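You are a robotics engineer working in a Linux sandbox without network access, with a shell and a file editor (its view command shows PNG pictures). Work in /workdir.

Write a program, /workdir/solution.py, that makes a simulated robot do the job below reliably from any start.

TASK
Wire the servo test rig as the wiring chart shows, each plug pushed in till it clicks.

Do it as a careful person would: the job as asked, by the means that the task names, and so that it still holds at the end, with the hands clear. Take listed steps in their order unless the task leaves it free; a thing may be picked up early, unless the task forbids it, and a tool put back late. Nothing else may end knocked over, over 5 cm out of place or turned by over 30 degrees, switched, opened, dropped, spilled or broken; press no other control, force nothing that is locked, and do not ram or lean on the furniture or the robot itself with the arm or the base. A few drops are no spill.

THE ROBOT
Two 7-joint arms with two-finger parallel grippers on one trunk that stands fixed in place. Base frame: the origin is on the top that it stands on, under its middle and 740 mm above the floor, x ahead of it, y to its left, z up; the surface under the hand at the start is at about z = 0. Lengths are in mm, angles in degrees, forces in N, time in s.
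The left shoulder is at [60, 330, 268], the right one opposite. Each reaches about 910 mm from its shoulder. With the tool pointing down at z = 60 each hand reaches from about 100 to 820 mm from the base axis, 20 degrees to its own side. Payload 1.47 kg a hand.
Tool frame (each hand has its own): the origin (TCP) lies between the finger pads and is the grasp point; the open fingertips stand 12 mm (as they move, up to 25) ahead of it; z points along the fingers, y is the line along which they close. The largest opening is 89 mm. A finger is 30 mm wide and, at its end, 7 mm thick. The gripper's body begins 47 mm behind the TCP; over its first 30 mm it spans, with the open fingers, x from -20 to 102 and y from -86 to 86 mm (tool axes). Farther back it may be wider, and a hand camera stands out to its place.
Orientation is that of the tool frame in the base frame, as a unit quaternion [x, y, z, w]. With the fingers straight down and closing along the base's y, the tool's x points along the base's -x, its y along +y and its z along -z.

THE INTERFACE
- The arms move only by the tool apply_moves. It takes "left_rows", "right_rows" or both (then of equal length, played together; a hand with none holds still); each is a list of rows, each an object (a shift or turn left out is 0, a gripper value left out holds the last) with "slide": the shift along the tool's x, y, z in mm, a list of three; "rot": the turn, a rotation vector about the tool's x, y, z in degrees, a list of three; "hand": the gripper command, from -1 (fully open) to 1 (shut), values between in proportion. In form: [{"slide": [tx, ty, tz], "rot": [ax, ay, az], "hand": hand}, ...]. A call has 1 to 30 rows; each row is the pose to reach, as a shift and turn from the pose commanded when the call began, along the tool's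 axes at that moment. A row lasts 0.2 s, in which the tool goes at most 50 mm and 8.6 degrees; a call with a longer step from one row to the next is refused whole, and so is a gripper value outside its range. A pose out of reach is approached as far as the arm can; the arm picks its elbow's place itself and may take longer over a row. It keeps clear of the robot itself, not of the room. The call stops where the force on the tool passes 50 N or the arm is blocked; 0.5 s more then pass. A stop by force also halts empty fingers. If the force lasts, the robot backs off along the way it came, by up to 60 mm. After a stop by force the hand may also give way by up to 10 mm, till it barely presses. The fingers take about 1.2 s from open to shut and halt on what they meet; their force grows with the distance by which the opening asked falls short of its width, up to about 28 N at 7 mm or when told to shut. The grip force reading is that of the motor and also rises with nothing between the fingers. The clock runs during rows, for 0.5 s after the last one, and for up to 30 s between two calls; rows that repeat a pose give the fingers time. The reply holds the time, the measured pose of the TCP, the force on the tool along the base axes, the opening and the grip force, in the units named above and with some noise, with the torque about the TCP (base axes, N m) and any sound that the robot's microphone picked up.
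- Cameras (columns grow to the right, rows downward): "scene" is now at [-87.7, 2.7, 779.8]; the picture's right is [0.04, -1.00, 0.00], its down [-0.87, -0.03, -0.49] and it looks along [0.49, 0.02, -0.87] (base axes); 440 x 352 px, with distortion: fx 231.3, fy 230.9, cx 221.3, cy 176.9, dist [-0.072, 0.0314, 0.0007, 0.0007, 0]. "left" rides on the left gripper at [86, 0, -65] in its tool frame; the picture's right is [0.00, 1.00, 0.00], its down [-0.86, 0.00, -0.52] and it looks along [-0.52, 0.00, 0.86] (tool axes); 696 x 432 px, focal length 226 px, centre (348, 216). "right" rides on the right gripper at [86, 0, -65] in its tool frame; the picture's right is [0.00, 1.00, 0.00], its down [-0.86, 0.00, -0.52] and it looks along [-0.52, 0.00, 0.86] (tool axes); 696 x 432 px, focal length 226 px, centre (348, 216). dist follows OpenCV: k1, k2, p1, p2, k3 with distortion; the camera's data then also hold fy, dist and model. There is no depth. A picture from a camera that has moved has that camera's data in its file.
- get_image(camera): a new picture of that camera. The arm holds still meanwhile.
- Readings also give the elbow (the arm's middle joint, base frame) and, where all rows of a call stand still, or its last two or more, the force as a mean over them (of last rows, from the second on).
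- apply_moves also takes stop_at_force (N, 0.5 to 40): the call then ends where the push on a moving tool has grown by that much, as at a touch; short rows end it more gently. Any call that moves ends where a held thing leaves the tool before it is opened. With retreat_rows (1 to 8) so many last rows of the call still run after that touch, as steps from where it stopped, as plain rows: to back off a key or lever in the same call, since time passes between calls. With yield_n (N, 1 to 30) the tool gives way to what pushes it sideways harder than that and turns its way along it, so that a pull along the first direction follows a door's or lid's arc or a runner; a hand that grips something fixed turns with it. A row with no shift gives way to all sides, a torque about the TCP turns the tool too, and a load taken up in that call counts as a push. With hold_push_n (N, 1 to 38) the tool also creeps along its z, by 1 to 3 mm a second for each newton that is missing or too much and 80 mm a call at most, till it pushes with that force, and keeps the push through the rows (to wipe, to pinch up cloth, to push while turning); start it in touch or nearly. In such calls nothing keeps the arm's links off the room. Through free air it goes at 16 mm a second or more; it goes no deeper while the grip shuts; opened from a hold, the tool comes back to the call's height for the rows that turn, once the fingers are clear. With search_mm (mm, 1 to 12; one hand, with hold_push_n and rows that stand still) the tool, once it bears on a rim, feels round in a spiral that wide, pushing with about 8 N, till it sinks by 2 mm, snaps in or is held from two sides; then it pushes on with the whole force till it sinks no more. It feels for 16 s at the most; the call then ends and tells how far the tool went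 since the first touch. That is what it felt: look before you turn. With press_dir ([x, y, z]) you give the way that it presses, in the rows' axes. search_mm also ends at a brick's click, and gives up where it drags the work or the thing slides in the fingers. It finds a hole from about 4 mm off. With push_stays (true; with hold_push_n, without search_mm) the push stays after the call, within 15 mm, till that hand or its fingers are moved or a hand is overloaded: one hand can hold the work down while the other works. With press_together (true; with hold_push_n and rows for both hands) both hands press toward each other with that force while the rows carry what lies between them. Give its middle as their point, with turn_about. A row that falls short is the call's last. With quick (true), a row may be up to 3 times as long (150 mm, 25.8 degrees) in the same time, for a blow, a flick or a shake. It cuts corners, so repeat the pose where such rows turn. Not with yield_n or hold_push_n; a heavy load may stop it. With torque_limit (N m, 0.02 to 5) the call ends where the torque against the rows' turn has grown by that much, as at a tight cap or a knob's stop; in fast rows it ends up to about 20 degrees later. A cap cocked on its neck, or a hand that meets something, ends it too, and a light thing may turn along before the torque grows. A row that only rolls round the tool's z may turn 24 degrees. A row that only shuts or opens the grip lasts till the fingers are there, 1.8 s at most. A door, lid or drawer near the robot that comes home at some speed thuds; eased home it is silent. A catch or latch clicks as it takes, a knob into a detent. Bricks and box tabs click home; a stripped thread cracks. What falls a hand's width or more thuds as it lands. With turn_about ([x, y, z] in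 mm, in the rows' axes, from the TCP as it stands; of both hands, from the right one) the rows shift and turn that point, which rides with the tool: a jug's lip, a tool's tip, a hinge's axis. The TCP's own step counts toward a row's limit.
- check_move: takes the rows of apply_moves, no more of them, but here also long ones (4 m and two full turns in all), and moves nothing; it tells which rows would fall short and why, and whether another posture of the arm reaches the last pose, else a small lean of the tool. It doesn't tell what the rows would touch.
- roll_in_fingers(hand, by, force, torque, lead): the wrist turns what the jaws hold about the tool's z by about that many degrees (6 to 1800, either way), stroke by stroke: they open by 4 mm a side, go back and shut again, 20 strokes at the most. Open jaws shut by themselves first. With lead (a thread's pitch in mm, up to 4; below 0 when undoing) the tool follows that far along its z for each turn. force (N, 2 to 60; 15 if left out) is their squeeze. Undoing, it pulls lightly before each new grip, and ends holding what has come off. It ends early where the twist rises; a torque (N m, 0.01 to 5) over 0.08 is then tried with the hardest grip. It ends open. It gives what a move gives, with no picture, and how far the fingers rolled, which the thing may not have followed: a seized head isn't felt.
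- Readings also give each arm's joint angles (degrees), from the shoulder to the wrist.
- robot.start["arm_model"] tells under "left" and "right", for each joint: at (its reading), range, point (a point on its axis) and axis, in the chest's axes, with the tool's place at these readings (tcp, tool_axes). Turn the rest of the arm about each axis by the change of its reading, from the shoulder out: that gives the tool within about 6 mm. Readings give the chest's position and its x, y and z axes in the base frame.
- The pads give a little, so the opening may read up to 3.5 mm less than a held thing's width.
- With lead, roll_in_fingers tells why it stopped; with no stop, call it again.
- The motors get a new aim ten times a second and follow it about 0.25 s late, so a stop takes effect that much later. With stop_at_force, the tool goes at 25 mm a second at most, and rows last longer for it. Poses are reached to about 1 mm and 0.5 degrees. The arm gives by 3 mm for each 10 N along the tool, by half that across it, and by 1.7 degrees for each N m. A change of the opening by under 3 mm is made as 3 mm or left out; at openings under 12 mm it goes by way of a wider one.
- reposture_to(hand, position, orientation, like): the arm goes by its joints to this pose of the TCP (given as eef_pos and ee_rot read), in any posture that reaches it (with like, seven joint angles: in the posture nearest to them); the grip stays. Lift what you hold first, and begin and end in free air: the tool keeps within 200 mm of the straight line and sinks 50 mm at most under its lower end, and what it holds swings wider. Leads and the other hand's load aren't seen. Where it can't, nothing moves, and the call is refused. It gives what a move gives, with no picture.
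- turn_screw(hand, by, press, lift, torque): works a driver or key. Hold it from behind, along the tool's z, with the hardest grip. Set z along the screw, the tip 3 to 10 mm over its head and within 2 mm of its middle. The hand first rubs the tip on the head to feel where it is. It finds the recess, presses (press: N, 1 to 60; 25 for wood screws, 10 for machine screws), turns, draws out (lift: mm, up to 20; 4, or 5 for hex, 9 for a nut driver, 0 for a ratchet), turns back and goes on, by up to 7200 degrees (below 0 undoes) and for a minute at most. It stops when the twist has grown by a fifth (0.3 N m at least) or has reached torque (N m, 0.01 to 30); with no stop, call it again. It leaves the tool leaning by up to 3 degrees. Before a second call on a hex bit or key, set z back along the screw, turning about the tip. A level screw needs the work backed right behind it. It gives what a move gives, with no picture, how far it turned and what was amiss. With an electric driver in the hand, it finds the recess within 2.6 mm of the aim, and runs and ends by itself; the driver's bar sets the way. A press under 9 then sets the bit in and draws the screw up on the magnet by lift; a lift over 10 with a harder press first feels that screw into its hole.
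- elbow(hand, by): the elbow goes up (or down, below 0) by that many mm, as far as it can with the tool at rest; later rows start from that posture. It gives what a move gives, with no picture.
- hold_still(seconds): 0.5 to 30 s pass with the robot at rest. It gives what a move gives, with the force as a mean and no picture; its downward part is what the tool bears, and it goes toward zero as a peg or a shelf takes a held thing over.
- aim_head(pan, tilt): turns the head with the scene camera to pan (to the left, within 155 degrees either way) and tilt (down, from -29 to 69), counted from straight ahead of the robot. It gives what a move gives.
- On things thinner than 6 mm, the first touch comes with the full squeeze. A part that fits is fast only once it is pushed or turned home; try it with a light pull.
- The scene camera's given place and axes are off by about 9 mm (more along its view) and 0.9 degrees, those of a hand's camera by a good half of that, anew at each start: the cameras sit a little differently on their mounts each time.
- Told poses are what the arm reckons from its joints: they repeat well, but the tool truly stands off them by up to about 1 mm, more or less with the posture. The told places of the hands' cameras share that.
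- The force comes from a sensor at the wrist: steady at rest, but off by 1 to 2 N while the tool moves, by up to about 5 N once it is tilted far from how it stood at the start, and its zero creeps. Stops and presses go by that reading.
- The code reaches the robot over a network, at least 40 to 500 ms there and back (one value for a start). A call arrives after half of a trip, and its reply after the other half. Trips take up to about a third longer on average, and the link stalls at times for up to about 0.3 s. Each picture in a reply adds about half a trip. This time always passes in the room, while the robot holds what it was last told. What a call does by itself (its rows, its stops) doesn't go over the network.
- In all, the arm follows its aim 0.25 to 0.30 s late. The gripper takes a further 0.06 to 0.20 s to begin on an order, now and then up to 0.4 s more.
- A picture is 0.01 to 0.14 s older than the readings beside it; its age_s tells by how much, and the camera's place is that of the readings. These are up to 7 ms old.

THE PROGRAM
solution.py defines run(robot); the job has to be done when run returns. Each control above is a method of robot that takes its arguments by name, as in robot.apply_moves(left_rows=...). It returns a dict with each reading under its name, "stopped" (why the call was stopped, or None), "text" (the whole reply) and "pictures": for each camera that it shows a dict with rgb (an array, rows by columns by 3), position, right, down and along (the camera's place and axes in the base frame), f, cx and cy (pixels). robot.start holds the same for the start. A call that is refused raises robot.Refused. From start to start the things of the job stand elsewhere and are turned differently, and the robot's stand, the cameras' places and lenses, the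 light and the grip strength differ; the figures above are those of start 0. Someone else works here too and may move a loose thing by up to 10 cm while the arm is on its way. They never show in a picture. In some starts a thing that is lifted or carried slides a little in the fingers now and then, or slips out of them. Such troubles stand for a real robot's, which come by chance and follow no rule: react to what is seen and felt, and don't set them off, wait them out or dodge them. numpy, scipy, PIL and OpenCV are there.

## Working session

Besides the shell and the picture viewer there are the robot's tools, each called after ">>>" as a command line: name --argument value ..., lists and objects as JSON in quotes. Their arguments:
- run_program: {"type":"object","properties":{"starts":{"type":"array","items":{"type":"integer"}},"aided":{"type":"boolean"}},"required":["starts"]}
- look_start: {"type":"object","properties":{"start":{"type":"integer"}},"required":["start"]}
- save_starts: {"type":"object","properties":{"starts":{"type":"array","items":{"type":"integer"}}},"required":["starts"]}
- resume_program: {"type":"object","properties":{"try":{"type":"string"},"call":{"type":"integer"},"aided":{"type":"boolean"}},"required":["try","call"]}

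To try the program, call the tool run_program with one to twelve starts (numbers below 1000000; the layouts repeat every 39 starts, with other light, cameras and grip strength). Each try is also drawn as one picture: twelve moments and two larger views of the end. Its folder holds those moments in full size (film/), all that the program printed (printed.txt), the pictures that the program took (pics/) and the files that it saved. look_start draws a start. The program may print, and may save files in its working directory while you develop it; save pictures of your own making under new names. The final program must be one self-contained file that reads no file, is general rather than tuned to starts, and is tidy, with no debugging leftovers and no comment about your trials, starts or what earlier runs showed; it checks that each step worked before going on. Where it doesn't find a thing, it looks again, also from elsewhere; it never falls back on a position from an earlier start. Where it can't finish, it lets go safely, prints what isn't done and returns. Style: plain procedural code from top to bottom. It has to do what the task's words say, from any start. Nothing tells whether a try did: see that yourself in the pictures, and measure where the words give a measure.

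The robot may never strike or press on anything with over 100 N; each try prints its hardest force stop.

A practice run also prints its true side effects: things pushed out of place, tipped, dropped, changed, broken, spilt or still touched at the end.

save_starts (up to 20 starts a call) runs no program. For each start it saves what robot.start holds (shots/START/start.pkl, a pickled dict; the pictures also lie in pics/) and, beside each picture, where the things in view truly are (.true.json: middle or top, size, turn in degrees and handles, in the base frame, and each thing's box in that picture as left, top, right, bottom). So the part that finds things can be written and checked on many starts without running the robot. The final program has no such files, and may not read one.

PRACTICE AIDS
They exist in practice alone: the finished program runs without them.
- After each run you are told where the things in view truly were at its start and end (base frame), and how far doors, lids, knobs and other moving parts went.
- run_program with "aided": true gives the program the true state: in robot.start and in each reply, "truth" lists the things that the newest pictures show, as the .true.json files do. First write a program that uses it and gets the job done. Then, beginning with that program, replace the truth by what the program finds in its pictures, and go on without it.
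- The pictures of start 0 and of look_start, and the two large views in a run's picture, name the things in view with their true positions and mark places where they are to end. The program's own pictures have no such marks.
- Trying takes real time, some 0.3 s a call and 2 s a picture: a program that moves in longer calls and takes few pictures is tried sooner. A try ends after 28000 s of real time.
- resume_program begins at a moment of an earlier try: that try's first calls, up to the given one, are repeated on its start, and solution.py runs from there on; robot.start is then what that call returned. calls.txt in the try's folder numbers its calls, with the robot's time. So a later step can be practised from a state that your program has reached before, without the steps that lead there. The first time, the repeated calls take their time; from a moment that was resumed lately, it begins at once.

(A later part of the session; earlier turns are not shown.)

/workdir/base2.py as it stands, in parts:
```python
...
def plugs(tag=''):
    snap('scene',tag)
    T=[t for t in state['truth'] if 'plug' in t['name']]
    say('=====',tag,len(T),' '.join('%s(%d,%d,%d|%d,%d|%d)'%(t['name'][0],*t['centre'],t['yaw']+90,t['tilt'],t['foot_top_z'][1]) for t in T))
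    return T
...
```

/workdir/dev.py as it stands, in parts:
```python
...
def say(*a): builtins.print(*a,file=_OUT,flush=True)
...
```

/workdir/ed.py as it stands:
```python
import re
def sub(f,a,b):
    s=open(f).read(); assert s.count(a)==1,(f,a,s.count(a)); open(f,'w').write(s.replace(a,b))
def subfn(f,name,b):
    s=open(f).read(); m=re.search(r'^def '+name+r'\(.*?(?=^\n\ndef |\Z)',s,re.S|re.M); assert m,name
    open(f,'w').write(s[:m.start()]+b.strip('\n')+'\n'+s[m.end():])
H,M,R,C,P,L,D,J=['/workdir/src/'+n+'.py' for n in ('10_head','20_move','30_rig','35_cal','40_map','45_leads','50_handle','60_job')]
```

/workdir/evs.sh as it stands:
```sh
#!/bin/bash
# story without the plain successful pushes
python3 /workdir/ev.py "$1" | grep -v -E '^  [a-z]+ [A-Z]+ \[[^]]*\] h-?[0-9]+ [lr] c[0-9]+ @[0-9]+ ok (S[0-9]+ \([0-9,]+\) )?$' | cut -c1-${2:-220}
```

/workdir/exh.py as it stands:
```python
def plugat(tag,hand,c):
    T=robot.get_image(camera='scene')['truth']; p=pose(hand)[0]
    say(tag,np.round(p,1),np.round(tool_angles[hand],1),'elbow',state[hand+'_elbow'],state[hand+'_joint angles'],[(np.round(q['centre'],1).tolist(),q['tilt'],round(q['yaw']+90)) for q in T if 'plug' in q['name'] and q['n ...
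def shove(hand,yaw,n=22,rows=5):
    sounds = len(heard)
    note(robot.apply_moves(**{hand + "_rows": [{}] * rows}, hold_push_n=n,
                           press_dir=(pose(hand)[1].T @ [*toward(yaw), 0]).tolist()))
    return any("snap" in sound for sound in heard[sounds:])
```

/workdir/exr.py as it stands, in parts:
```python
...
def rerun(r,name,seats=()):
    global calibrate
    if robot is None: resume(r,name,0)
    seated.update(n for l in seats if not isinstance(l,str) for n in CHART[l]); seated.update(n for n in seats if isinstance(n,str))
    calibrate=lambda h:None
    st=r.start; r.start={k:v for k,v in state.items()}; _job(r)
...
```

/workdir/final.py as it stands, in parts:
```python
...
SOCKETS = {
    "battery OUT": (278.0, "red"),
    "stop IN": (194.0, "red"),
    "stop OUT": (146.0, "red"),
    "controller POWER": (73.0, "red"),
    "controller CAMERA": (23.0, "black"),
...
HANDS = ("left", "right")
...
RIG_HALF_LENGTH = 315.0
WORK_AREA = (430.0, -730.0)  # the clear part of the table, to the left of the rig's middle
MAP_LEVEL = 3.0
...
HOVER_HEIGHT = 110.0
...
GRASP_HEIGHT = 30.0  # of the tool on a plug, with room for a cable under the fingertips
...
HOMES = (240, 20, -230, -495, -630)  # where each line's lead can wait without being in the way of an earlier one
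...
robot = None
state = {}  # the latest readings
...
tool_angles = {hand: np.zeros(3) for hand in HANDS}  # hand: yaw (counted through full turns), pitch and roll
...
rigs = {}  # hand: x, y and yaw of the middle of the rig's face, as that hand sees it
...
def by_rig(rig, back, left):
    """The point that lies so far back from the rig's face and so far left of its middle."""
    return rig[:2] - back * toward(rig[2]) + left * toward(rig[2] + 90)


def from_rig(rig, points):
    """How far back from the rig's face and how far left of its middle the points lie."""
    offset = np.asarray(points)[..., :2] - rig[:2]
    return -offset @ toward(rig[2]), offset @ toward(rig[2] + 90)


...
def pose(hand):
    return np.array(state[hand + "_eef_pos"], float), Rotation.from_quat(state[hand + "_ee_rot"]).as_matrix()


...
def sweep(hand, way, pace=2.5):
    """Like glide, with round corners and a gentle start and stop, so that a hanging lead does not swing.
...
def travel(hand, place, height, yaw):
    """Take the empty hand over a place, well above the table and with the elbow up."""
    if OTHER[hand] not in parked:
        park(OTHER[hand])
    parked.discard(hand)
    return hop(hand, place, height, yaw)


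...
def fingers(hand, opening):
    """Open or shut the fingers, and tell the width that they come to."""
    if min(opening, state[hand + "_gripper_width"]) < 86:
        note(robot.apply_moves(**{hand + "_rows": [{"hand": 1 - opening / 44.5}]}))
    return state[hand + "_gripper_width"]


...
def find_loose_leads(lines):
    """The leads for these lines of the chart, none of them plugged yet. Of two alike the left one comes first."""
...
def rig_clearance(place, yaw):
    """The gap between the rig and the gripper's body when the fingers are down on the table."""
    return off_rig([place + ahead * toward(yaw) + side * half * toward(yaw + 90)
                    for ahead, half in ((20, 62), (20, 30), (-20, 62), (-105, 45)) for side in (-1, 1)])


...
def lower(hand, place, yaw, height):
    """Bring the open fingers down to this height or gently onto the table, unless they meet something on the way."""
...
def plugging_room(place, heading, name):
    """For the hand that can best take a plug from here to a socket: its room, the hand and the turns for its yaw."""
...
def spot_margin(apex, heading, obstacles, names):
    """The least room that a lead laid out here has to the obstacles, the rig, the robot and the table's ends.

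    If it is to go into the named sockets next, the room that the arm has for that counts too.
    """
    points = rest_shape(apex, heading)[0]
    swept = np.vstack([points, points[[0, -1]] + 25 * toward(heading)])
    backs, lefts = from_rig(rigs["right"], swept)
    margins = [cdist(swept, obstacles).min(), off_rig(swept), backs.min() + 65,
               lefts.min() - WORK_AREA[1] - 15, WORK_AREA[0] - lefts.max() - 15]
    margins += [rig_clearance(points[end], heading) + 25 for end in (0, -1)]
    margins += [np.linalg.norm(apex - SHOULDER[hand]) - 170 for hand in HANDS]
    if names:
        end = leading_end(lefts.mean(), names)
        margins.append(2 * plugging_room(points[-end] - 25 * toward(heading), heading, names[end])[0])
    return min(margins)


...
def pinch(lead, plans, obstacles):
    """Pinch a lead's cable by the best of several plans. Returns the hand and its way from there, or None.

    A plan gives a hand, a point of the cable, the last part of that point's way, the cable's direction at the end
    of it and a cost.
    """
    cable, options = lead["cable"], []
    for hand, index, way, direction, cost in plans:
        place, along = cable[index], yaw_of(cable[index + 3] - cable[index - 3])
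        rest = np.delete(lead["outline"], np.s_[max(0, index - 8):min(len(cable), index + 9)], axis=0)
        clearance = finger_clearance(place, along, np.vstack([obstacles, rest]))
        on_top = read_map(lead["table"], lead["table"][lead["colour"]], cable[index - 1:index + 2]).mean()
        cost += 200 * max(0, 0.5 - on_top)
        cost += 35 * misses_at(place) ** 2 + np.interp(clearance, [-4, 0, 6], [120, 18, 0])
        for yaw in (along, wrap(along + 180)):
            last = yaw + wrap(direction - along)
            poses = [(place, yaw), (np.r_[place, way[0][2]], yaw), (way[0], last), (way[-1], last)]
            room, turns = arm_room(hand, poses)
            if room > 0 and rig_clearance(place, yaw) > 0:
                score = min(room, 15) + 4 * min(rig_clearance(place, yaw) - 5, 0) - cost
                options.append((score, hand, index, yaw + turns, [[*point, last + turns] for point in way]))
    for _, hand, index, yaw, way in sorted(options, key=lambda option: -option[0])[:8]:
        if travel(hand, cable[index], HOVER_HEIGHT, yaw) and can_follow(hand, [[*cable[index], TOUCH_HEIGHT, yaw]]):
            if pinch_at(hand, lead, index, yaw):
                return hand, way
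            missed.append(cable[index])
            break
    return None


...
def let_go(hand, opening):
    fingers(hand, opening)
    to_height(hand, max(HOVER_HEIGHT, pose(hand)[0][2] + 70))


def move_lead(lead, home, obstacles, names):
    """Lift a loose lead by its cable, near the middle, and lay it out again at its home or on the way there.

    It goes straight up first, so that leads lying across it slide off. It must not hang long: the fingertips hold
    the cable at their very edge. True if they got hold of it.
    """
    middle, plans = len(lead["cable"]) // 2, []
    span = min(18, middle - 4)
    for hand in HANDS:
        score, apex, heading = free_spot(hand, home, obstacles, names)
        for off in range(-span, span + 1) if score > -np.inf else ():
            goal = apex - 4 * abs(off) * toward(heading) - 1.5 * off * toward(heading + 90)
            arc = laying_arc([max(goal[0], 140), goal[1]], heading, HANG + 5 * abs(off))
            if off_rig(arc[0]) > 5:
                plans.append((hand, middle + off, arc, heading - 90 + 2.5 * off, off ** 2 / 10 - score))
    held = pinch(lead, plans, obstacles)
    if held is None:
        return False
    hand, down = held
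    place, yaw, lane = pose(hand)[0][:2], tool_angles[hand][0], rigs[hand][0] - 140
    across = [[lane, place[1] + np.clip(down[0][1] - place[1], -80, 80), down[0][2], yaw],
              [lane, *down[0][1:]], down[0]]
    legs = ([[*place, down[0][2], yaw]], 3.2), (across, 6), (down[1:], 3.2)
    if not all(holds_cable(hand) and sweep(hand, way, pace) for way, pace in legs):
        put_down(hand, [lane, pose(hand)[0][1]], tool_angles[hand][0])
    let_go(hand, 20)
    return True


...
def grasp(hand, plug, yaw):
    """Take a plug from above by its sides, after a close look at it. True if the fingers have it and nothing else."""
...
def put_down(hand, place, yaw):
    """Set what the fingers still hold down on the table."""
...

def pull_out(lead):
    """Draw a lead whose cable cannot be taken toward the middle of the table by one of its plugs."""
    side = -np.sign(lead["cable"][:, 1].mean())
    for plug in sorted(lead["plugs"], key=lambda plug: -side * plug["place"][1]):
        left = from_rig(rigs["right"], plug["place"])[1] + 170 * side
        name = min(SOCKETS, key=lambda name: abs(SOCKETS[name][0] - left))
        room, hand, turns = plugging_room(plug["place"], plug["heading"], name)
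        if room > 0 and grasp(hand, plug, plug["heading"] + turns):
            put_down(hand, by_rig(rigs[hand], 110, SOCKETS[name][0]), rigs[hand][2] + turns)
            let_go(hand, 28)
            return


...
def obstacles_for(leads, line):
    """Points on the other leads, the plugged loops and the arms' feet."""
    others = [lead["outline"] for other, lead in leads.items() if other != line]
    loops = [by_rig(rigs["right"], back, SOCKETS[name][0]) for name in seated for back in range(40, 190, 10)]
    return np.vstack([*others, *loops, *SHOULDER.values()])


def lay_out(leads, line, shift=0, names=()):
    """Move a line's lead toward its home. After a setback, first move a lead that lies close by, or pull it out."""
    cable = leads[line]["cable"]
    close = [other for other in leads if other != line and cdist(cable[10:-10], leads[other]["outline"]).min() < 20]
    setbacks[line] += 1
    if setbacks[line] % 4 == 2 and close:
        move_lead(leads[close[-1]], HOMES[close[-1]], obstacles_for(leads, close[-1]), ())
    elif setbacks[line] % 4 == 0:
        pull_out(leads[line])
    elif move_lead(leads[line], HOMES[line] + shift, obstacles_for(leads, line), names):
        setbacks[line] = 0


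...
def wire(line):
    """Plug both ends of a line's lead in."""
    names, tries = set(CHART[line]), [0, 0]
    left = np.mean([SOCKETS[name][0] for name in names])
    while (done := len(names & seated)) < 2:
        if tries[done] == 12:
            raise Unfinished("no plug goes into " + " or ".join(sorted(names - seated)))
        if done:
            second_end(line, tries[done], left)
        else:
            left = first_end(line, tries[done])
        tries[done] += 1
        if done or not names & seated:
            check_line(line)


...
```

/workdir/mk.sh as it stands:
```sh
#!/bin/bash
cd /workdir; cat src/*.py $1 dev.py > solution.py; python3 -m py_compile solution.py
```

View /workdir/tmp/v9.png

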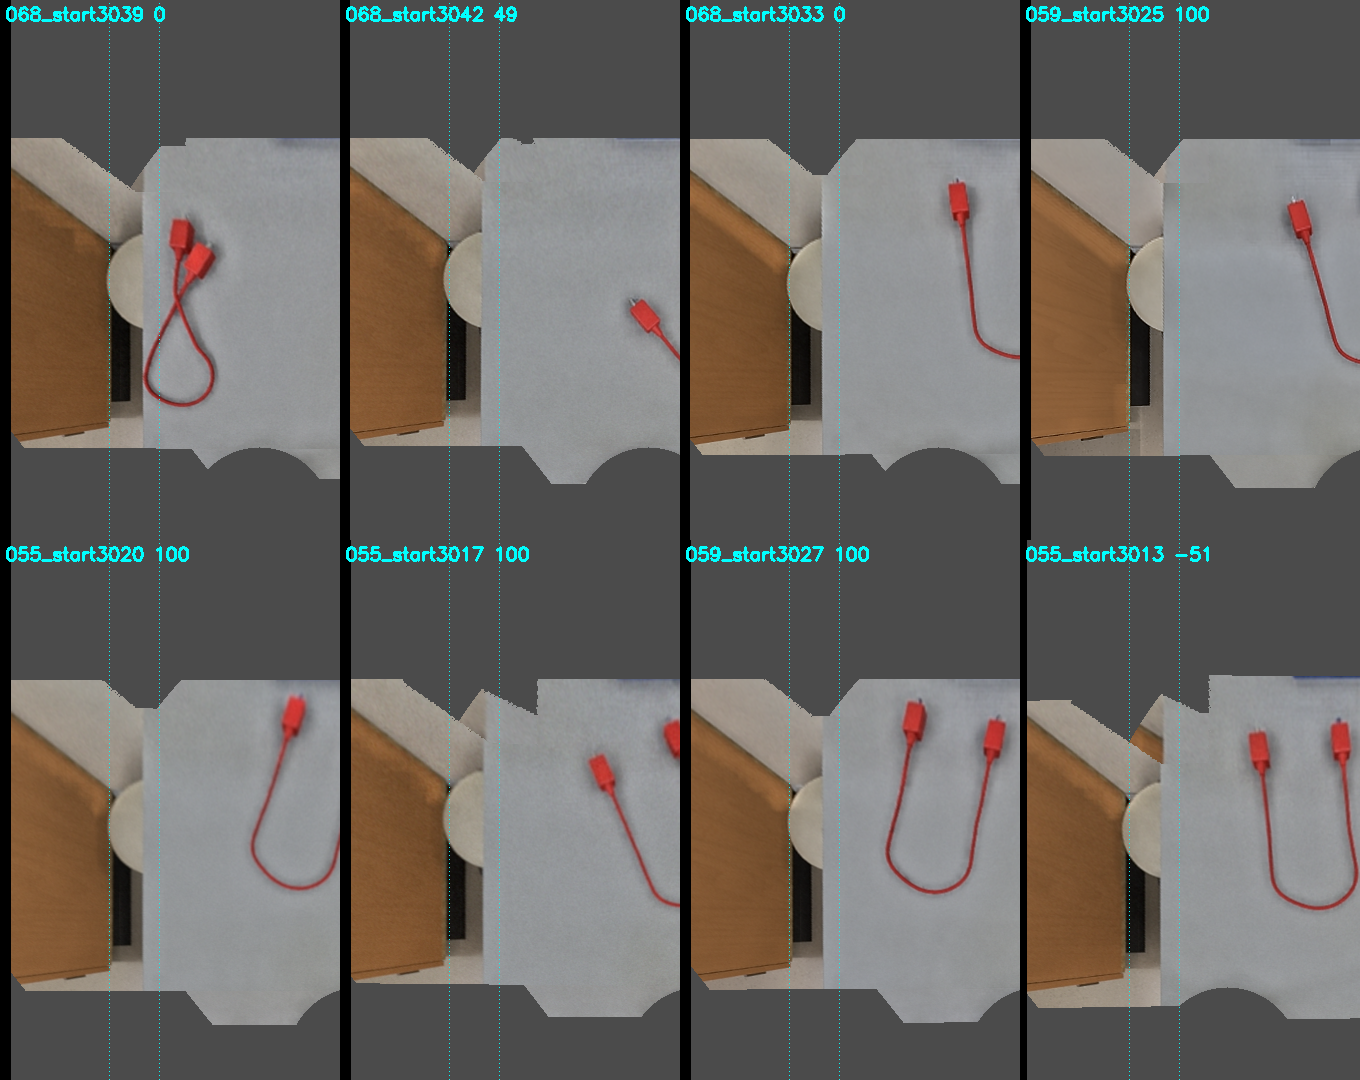

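```bash
cd /workdir; python3 - <<'E'
exec(open('ed.py').read())
sub(H,'WORK_AREA = (430.0, -730.0)','WORK_AREA = (446.0, -730.0)')
sub(D,'WORK_AREA[0] - lefts.max() - 15]','WORK_AREA[0] - lefts.max() - 75]')
sub(D,'''            if room > 0 and rig_clearance(place, yaw) > 0:
''','''            if room > 0 and rig_clearance(place, yaw) > 0 and on_top > 0.15:
''')
sub(D,'''    It goes straight up first, so that leads lying across it slide off. It must not hang long: the fingertips hold
    the cable at their very edge. True if they got hold of it.
    """
    middle, plans = len(lead["cable"]) // 2, []
    span = min(18, middle - 4)
''','''    It goes straight up first, so that leads lying across it slide off. Plugs that may have hooked into each other
    are made to hang at different heights. It must not hang long: the fingertips hold the cable at their very edge.
    True if they got hold of it.
    """
    middle, plans = len(lead["cable"]) // 2, []
    span = min(18, middle - 4)
    askew = 8 if lead["plugs"] and len(plugs_by(lead, lead["plugs"][0])) == len(lead["plugs"]) else 0
''')
sub(D,'''plans.append((hand, middle + off, arc, heading - 90 + 2.5 * off, off ** 2 / 10 - score))''','''plans.append((hand, middle + off, arc, heading - 90 + 2.5 * off, (abs(off) - askew) ** 2 / 10 - score))''')
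sub(D,'''def move_lead(''','''def plugs_by(lead, plug):
    """The places of a lead's plugs that lie within a finger's breadth of this one, itself included."""
    return [other["place"] for other in lead["plugs"] if np.linalg.norm(other["place"] - plug["place"]) < 36]


def move_lead(''')
subfn(D,'pull_out','''def grasp_widely(hand, place, yaw):
    """Take plugs that lie too close together for a finger to go between them. True if the fingers have them."""
    if travel(hand, place, HOVER_HEIGHT, yaw):
        fingers(hand, 70)
        if lower(hand, place, yaw, GRASP_HEIGHT) and fingers(hand, 0) > 12:
            return True
        let_go(hand, 70)
    return False


def pull_out(lead):
    """Draw a lead whose cable cannot be taken toward the middle of the table by its plugs."""
    side = -np.sign(lead["cable"][:, 1].mean())
    for plug in sorted(lead["plugs"], key=lambda plug: -side * plug["place"][1]):
        left = from_rig(rigs["right"], plug["place"])[1] + 170 * side
        name = min(SOCKETS, key=lambda name: abs(SOCKETS[name][0] - left))
        room, hand, turns = plugging_room(plug["place"], plug["heading"], name)
        say('pull_out', np.round(plug["place"]), name, round(room), hand)
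        yaw = plug["heading"] + turns
        if room > 0 and (grasp(hand, plug, yaw) or grasp_widely(hand, np.mean(plugs_by(lead, plug), axis=0), yaw)):
            put_down(hand, by_rig(rigs[hand], 110, SOCKETS[name][0]), rigs[hand][2] + turns)
            let_go(hand, state[hand + "_gripper_width"] + 12)
            return
''')
sub(J,'''    elif move_lead(leads[line], HOMES[line] + shift, obstacles_for(leads, line), names):''','''    elif move_lead(leads[line], min(HOMES[line] + shift, HOMES[0]), obstacles_for(leads, line), names):''')
sub(J,'tries[done] == 12','tries[done] == 16')
E
grep -n '^pinch red 5 left' -A22 runs/068_start3039/log.txt | cut -c1-130; cat > ex18.py <<'E'
def run(r): rerun(r,'068_start3039')
E
cat exr.py exh.py ex18.py > tmp/ex.py; ./mk.sh tmp/ex.py
```

```text
282:pinch red 5 left -7 [339. 106.] 252 [236. 403.] 208
283-327 reposture<hop<travel<pinch l 338.3 106.6 190.0 yaw -107 F 0.1 -0.1 0.1 w 88.8 0.1 j 27 11 107 t 577.8  
284-328 follow<glide<hop<travel l 338.3 106.1 110.0 yaw -107 F 0.0 -0.2 0.3 w 88.8 0.1 j 26 13 108 t 579.5  
285-329 can_follow<pinch<move_lead<lay_out check every row is in reach
286-330 fingers<pinch_at<pinch<move_lead l 338.3 106.1 110.1 yaw -107 F 0.1 -0.3 0.3 w 13.7 0.0 j 26 13 108 t 581.8  
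287-332 look<pinch_at<pinch<move_lead PIC 73 left
288-close 1.31 [ 2.7 -0.8  3. ]
289-333 follow<glide<lower<pinch_at l 340.9 104.5 72.9 yaw -107 F 0.1 -0.1 0.1 w 13.7 0.0 j 26 13 110 t 584.7  
290-334 follow<glide<lower<pinch_at l 341.9 105.1 27.5 yaw -107 F 0.4 -0.2 0.3 w 13.7 0.1 j 25 13 112 t 587.4  
291-335 follow<glide<lower<pinch_at l 341.9 104.8 25.2 yaw -108 F 0.2 -0.2 0.5 w 13.7 0.1 j 25 13 112 t 589.4  ['stopped in row 7 
292-336 fingers<pinch_at<pinch<move_lead l 341.8 104.7 25.1 yaw -108 F 0.3 -0.1 0.2 w 3.6 27.6 j 26 13 113 t 590.9  
293-337 follow<sweep<move_lead<lay_out l 341.8 104.6 328.4 yaw -108 F 0.2 0.0 -0.2 w 3.6 27.7 j 24 12 106 t 596.2  
294-338 follow<sweep<move_lead<lay_out l 410.1 228.0 328.7 yaw -152 F 0.2 -0.1 -0.2 w 3.6 27.4 j 34 -14 49 t 600.3  
295-339 follow<sweep<move_lead<lay_out l 235.9 401.5 28.7 yaw -152 F -0.1 -0.2 0.0 w 3.6 28.0 j 21 -73 47 t 607.6  
296-340 fingers<let_go<move_lead<lay_out l 235.9 401.5 28.7 yaw -152 F -0.1 -0.2 0.1 w 20.4 0.1 j 21 -73 47 t 608.9  
297-341 follow<glide<to_height<let_go l 236.3 401.3 109.9 yaw -152 F 0.1 -0.2 -0.2 w 20.4 0.0 j 19 -50 43 t 610.5 ELBOW [-187.0, 4
298-342 follow<glide<to_height<hop l 236.8 401.6 190.2 yaw -152 F 0.1 0.0 -0.1 w 20.4 0.0 j 25 -36 43 t 612.0 ELBOW [-179.1, 475.2
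299-343 reposture<hop<travel<view l 432.4 237.2 189.9 yaw 10 F 0.1 0.1 0.1 w 20.4 0.1 j 22 -7 -153 t 616.7  
300-344 follow<glide<hop<travel l 432.6 236.0 189.8 yaw 0 F 0.0 -0.1 0.1 w 20.4 0.1 j 23 -8 -164 t 618.2  
301-345 fingers<view<plug_gaps<check_line l 432.6 236.1 189.7 yaw 0 F 0.0 0.0 0.1 w 88.8 0.1 j 23 -8 -164 t 620.1  
302-347 look<view<plug_gaps<check_line PIC 74 left
303-gaps {'battery OUT': None, 'stop IN': None}
304-348 reposture<hop<travel<view l 269.1 281.0 190.4 yaw 11 F 0.1 0.0 0.1 w 88.8 0.1 j 32 -16 -141 t 623.5  
```

>>> resume_program --try "068_start3039" --call 347

```text
start 3039: the program ran to its end; ended at 1423 s after 428 calls; force stops 0; side effects: none; picture: runs/069_start3039/film.png
truly, at the start (base frame, mm): power lead middle [229.0, 39.0, 3.0]; power plug middle [340.0, 57.0, 7.0], turned -93.0 degrees; power plug middle [314.0, 6.0, 7.0], turned -86.0 degrees; bus lead middle [283.0, 146.0, 4.0]; bus plug middle [391.0, 170.0, 7.0], turned -94.0 degrees; bus plug middle [375.0, 96.0, 7.0], turned -97.0 degrees; camera lead middle [283.0, -275.0, 3.0]; camera plug middle [373.0, -218.0, 7.0], turned -80.0 degrees; camera plug middle [387.0, -297.0, 7.0], turned -80.0 degrees; power lead middle [290.0, 202.0, 4.0]; power plug middle [349.0, 291.0, 7.0], turned -57.0 degrees; power plug middle [394.0, 225.0, 7.0], turned -56.0 degrees; bus lead middle [253.0, -81.0, 3.0]; bus plug middle [361.0, -116.0, 7.0], turned -125.0 degrees; bus plug middle [305.0, -166.0, 7.0], turned -125.0 degrees; wiring chart middle [629.0, -13.0, 133.0], turned -91.0 degrees
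truly, at the end (base frame, mm): power lead middle [332.0, 110.0, 19.0]; power plug middle [429.0, 146.0, 36.0], turned -91.0 degrees; power plug middle [429.0, 73.0, 36.0], turned -90.0 degrees; bus lead middle [334.0, -97.0, 21.0]; bus plug middle [430.0, -27.0, 36.0], turned -90.0 degrees; bus plug middle [430.0, -168.0, 36.0], turned -90.0 degrees; camera lead middle [333.0, -39.0, 18.0]; camera plug middle [428.0, 23.0, 36.0], turned -90.0 degrees; camera plug middle [429.0, -101.0, 36.0], turned -90.0 degrees; power lead middle [333.0, 232.0, 21.0]; power plug middle [429.0, 278.0, 36.0], turned -90.0 degrees; power plug middle [428.0, 194.0, 37.0], turned -90.0 degrees; bus lead middle [332.0, -247.0, 19.0]; bus plug middle [430.0, -212.0, 36.0], turned -90.0 degrees; bus plug middle [430.0, -285.0, 36.0], turned -90.0 degrees; spare wheel middle [360.0, -770.0, 13.0], turned 40.0 degrees
All ten plugs have clicked home.
```

```bash
cd /workdir; grep -E '^[a-z#]|PIC.*none' runs/069_start3039/log.txt | cut -c1-140 | head -50; ./evs.sh '069_*' 250
```

```text
survey {'yellow': [2, 7], 'black': [2], 'red': [4, 3]}
plug_in stop IN [339. 405.] -9 0 left clear 93.01362201396091
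gaps {'battery OUT': None, 'stop IN': None}
survey {'yellow': [3, 8], 'black': [2], 'red': [4, 3]}
free left 30 [188.05428744 165.67396327] -5
free right 19 [188.0534116  150.67396329] -5
pinch red 31 left 16 [241. 397.] 29 [140. 147.] -55
close 1.1 [ 0.3 -0.5  3. ]
gaps {'battery OUT': None, 'stop IN': None}
survey {'yellow': [2, 8], 'black': [2], 'red': [5, 3]}
plug_in battery OUT [304. 141.] -32 0 left clear 92.84916524212973
tail 14
plug_in stop IN [241. 130.] -97 0 right clear 137.80816735354188
gaps {'battery OUT': np.float64(0.0), 'stop IN': np.float64(0.5)}
survey {'yellow': [2, 7], 'black': [2], 'red': [3]}
plug_in stop OUT [339.  57.] 0 0 left clear 88.19557732105471
tail 15
plug_in controller POWER [337.   4.] -43 0 left clear 51.951353585641975
gaps {'stop OUT': np.float64(0.5), 'controller POWER': np.float64(0.0)}
survey {'yellow': [2, 7], 'black': [2]}
plug_in controller CAMERA [ 374. -218.] 11 0 right clear 42.00300408386694
tail 8
plug_in camera USB [ 346. -178.] -56 0 right clear 36.840997933991815
gaps {'controller CAMERA': np.float64(0.0), 'camera USB': np.float64(0.0)}
survey {'yellow': [2, 7]}
plug_in controller BUS [ 399. -453.] -11 0 right clear 72.7379808966403
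tail 5
plug_in shoulder IN [ 292. -240.] -75 0 right clear 87.33070825797459
gaps {'controller BUS': np.float64(0.0), 'shoulder IN': np.float64(-0.5)}
survey {'yellow': [2]}
plug_in shoulder OUT [ 417. -585.] -4 0 right clear 207.27588612226907
tail 4
plug_in elbow IN [ 330. -429.] -65 0 right clear 67.10143295352903
gaps {'shoulder OUT': np.float64(0.0), 'elbow IN': np.float64(0.5)}
gaps {'shoulder OUT': np.float64(0.0), 'elbow IN': np.float64(1.5)}
gaps {'controller BUS': np.float64(0.0), 'shoulder IN': np.float64(0.0)}
gaps {'controller CAMERA': np.float64(-0.5), 'camera USB': np.float64(0.0)}
gaps {'stop OUT': np.float64(0.5), 'controller POWER': np.float64(0.0)}
gaps {'battery OUT': np.float64(0.5), 'stop IN': np.float64(1.0)}
## All ten plugs have clicked home.
== 069_start3039
S0 (5,7) 
  stop IN [339 405] h-9 l c93 @5 
   !#31 follow<glide<lower<grasp l 336.1 404.4 39.0 yaw -6 F0.2 -0.3 0.9 ['stopped in row 3 (left hand): the force on the tool changed by as much as was asked'] gapsNone,None@7 S8 (5,8) 
  pinch red 31 left 16 [241 397] 29 [140 147] -55 @13 gapsNone,None@15 S16 (5,8) 
  ## All ten plugs have clicked home.
```

```bash
cd /workdir; cat > ex19.py <<'E'
_job=run; _wire=wire; _done=[]
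def scramble():
    rng=np.random.default_rng(int(abs(robot.start['right_eef_pos'][0]*1000+robot.start['left_eef_pos'][1]*10)))
    for k in range(2):
        leads=find_loose_leads(range(5)); line=rng.choice(list(leads)); lead=leads[line]; middle=len(lead['cable'])//2
        goal=np.array([rng.uniform(210,320),np.clip(lead['cable'][middle][1]+rng.uniform(-250,150),-550,rigs['right'][1]+250)]); direction=rng.uniform(-160,-20)
        plans=[(h,middle+o,np.array([[*goal,290.],[*goal,290.]]),direction,o*o/10) for h in HANDS for o in range(-10,11)]
        held=pinch(lead,plans,obstacles_for(leads,line))
        if held:
            h,way=held
            sweep(h,[[*pose(h)[0][:2],290,tool_angles[h][0]]],3.2); sweep(h,way[:1],6); fingers(h,20); say('## DROPPED',line,np.round(goal))
def wire(line):
    if not _done: _done.append(1); scramble()
    _wire(line)
E
cat ex19.py > tmp/ex.py; ./mk.sh tmp/ex.py
```

```text
(no output)
```

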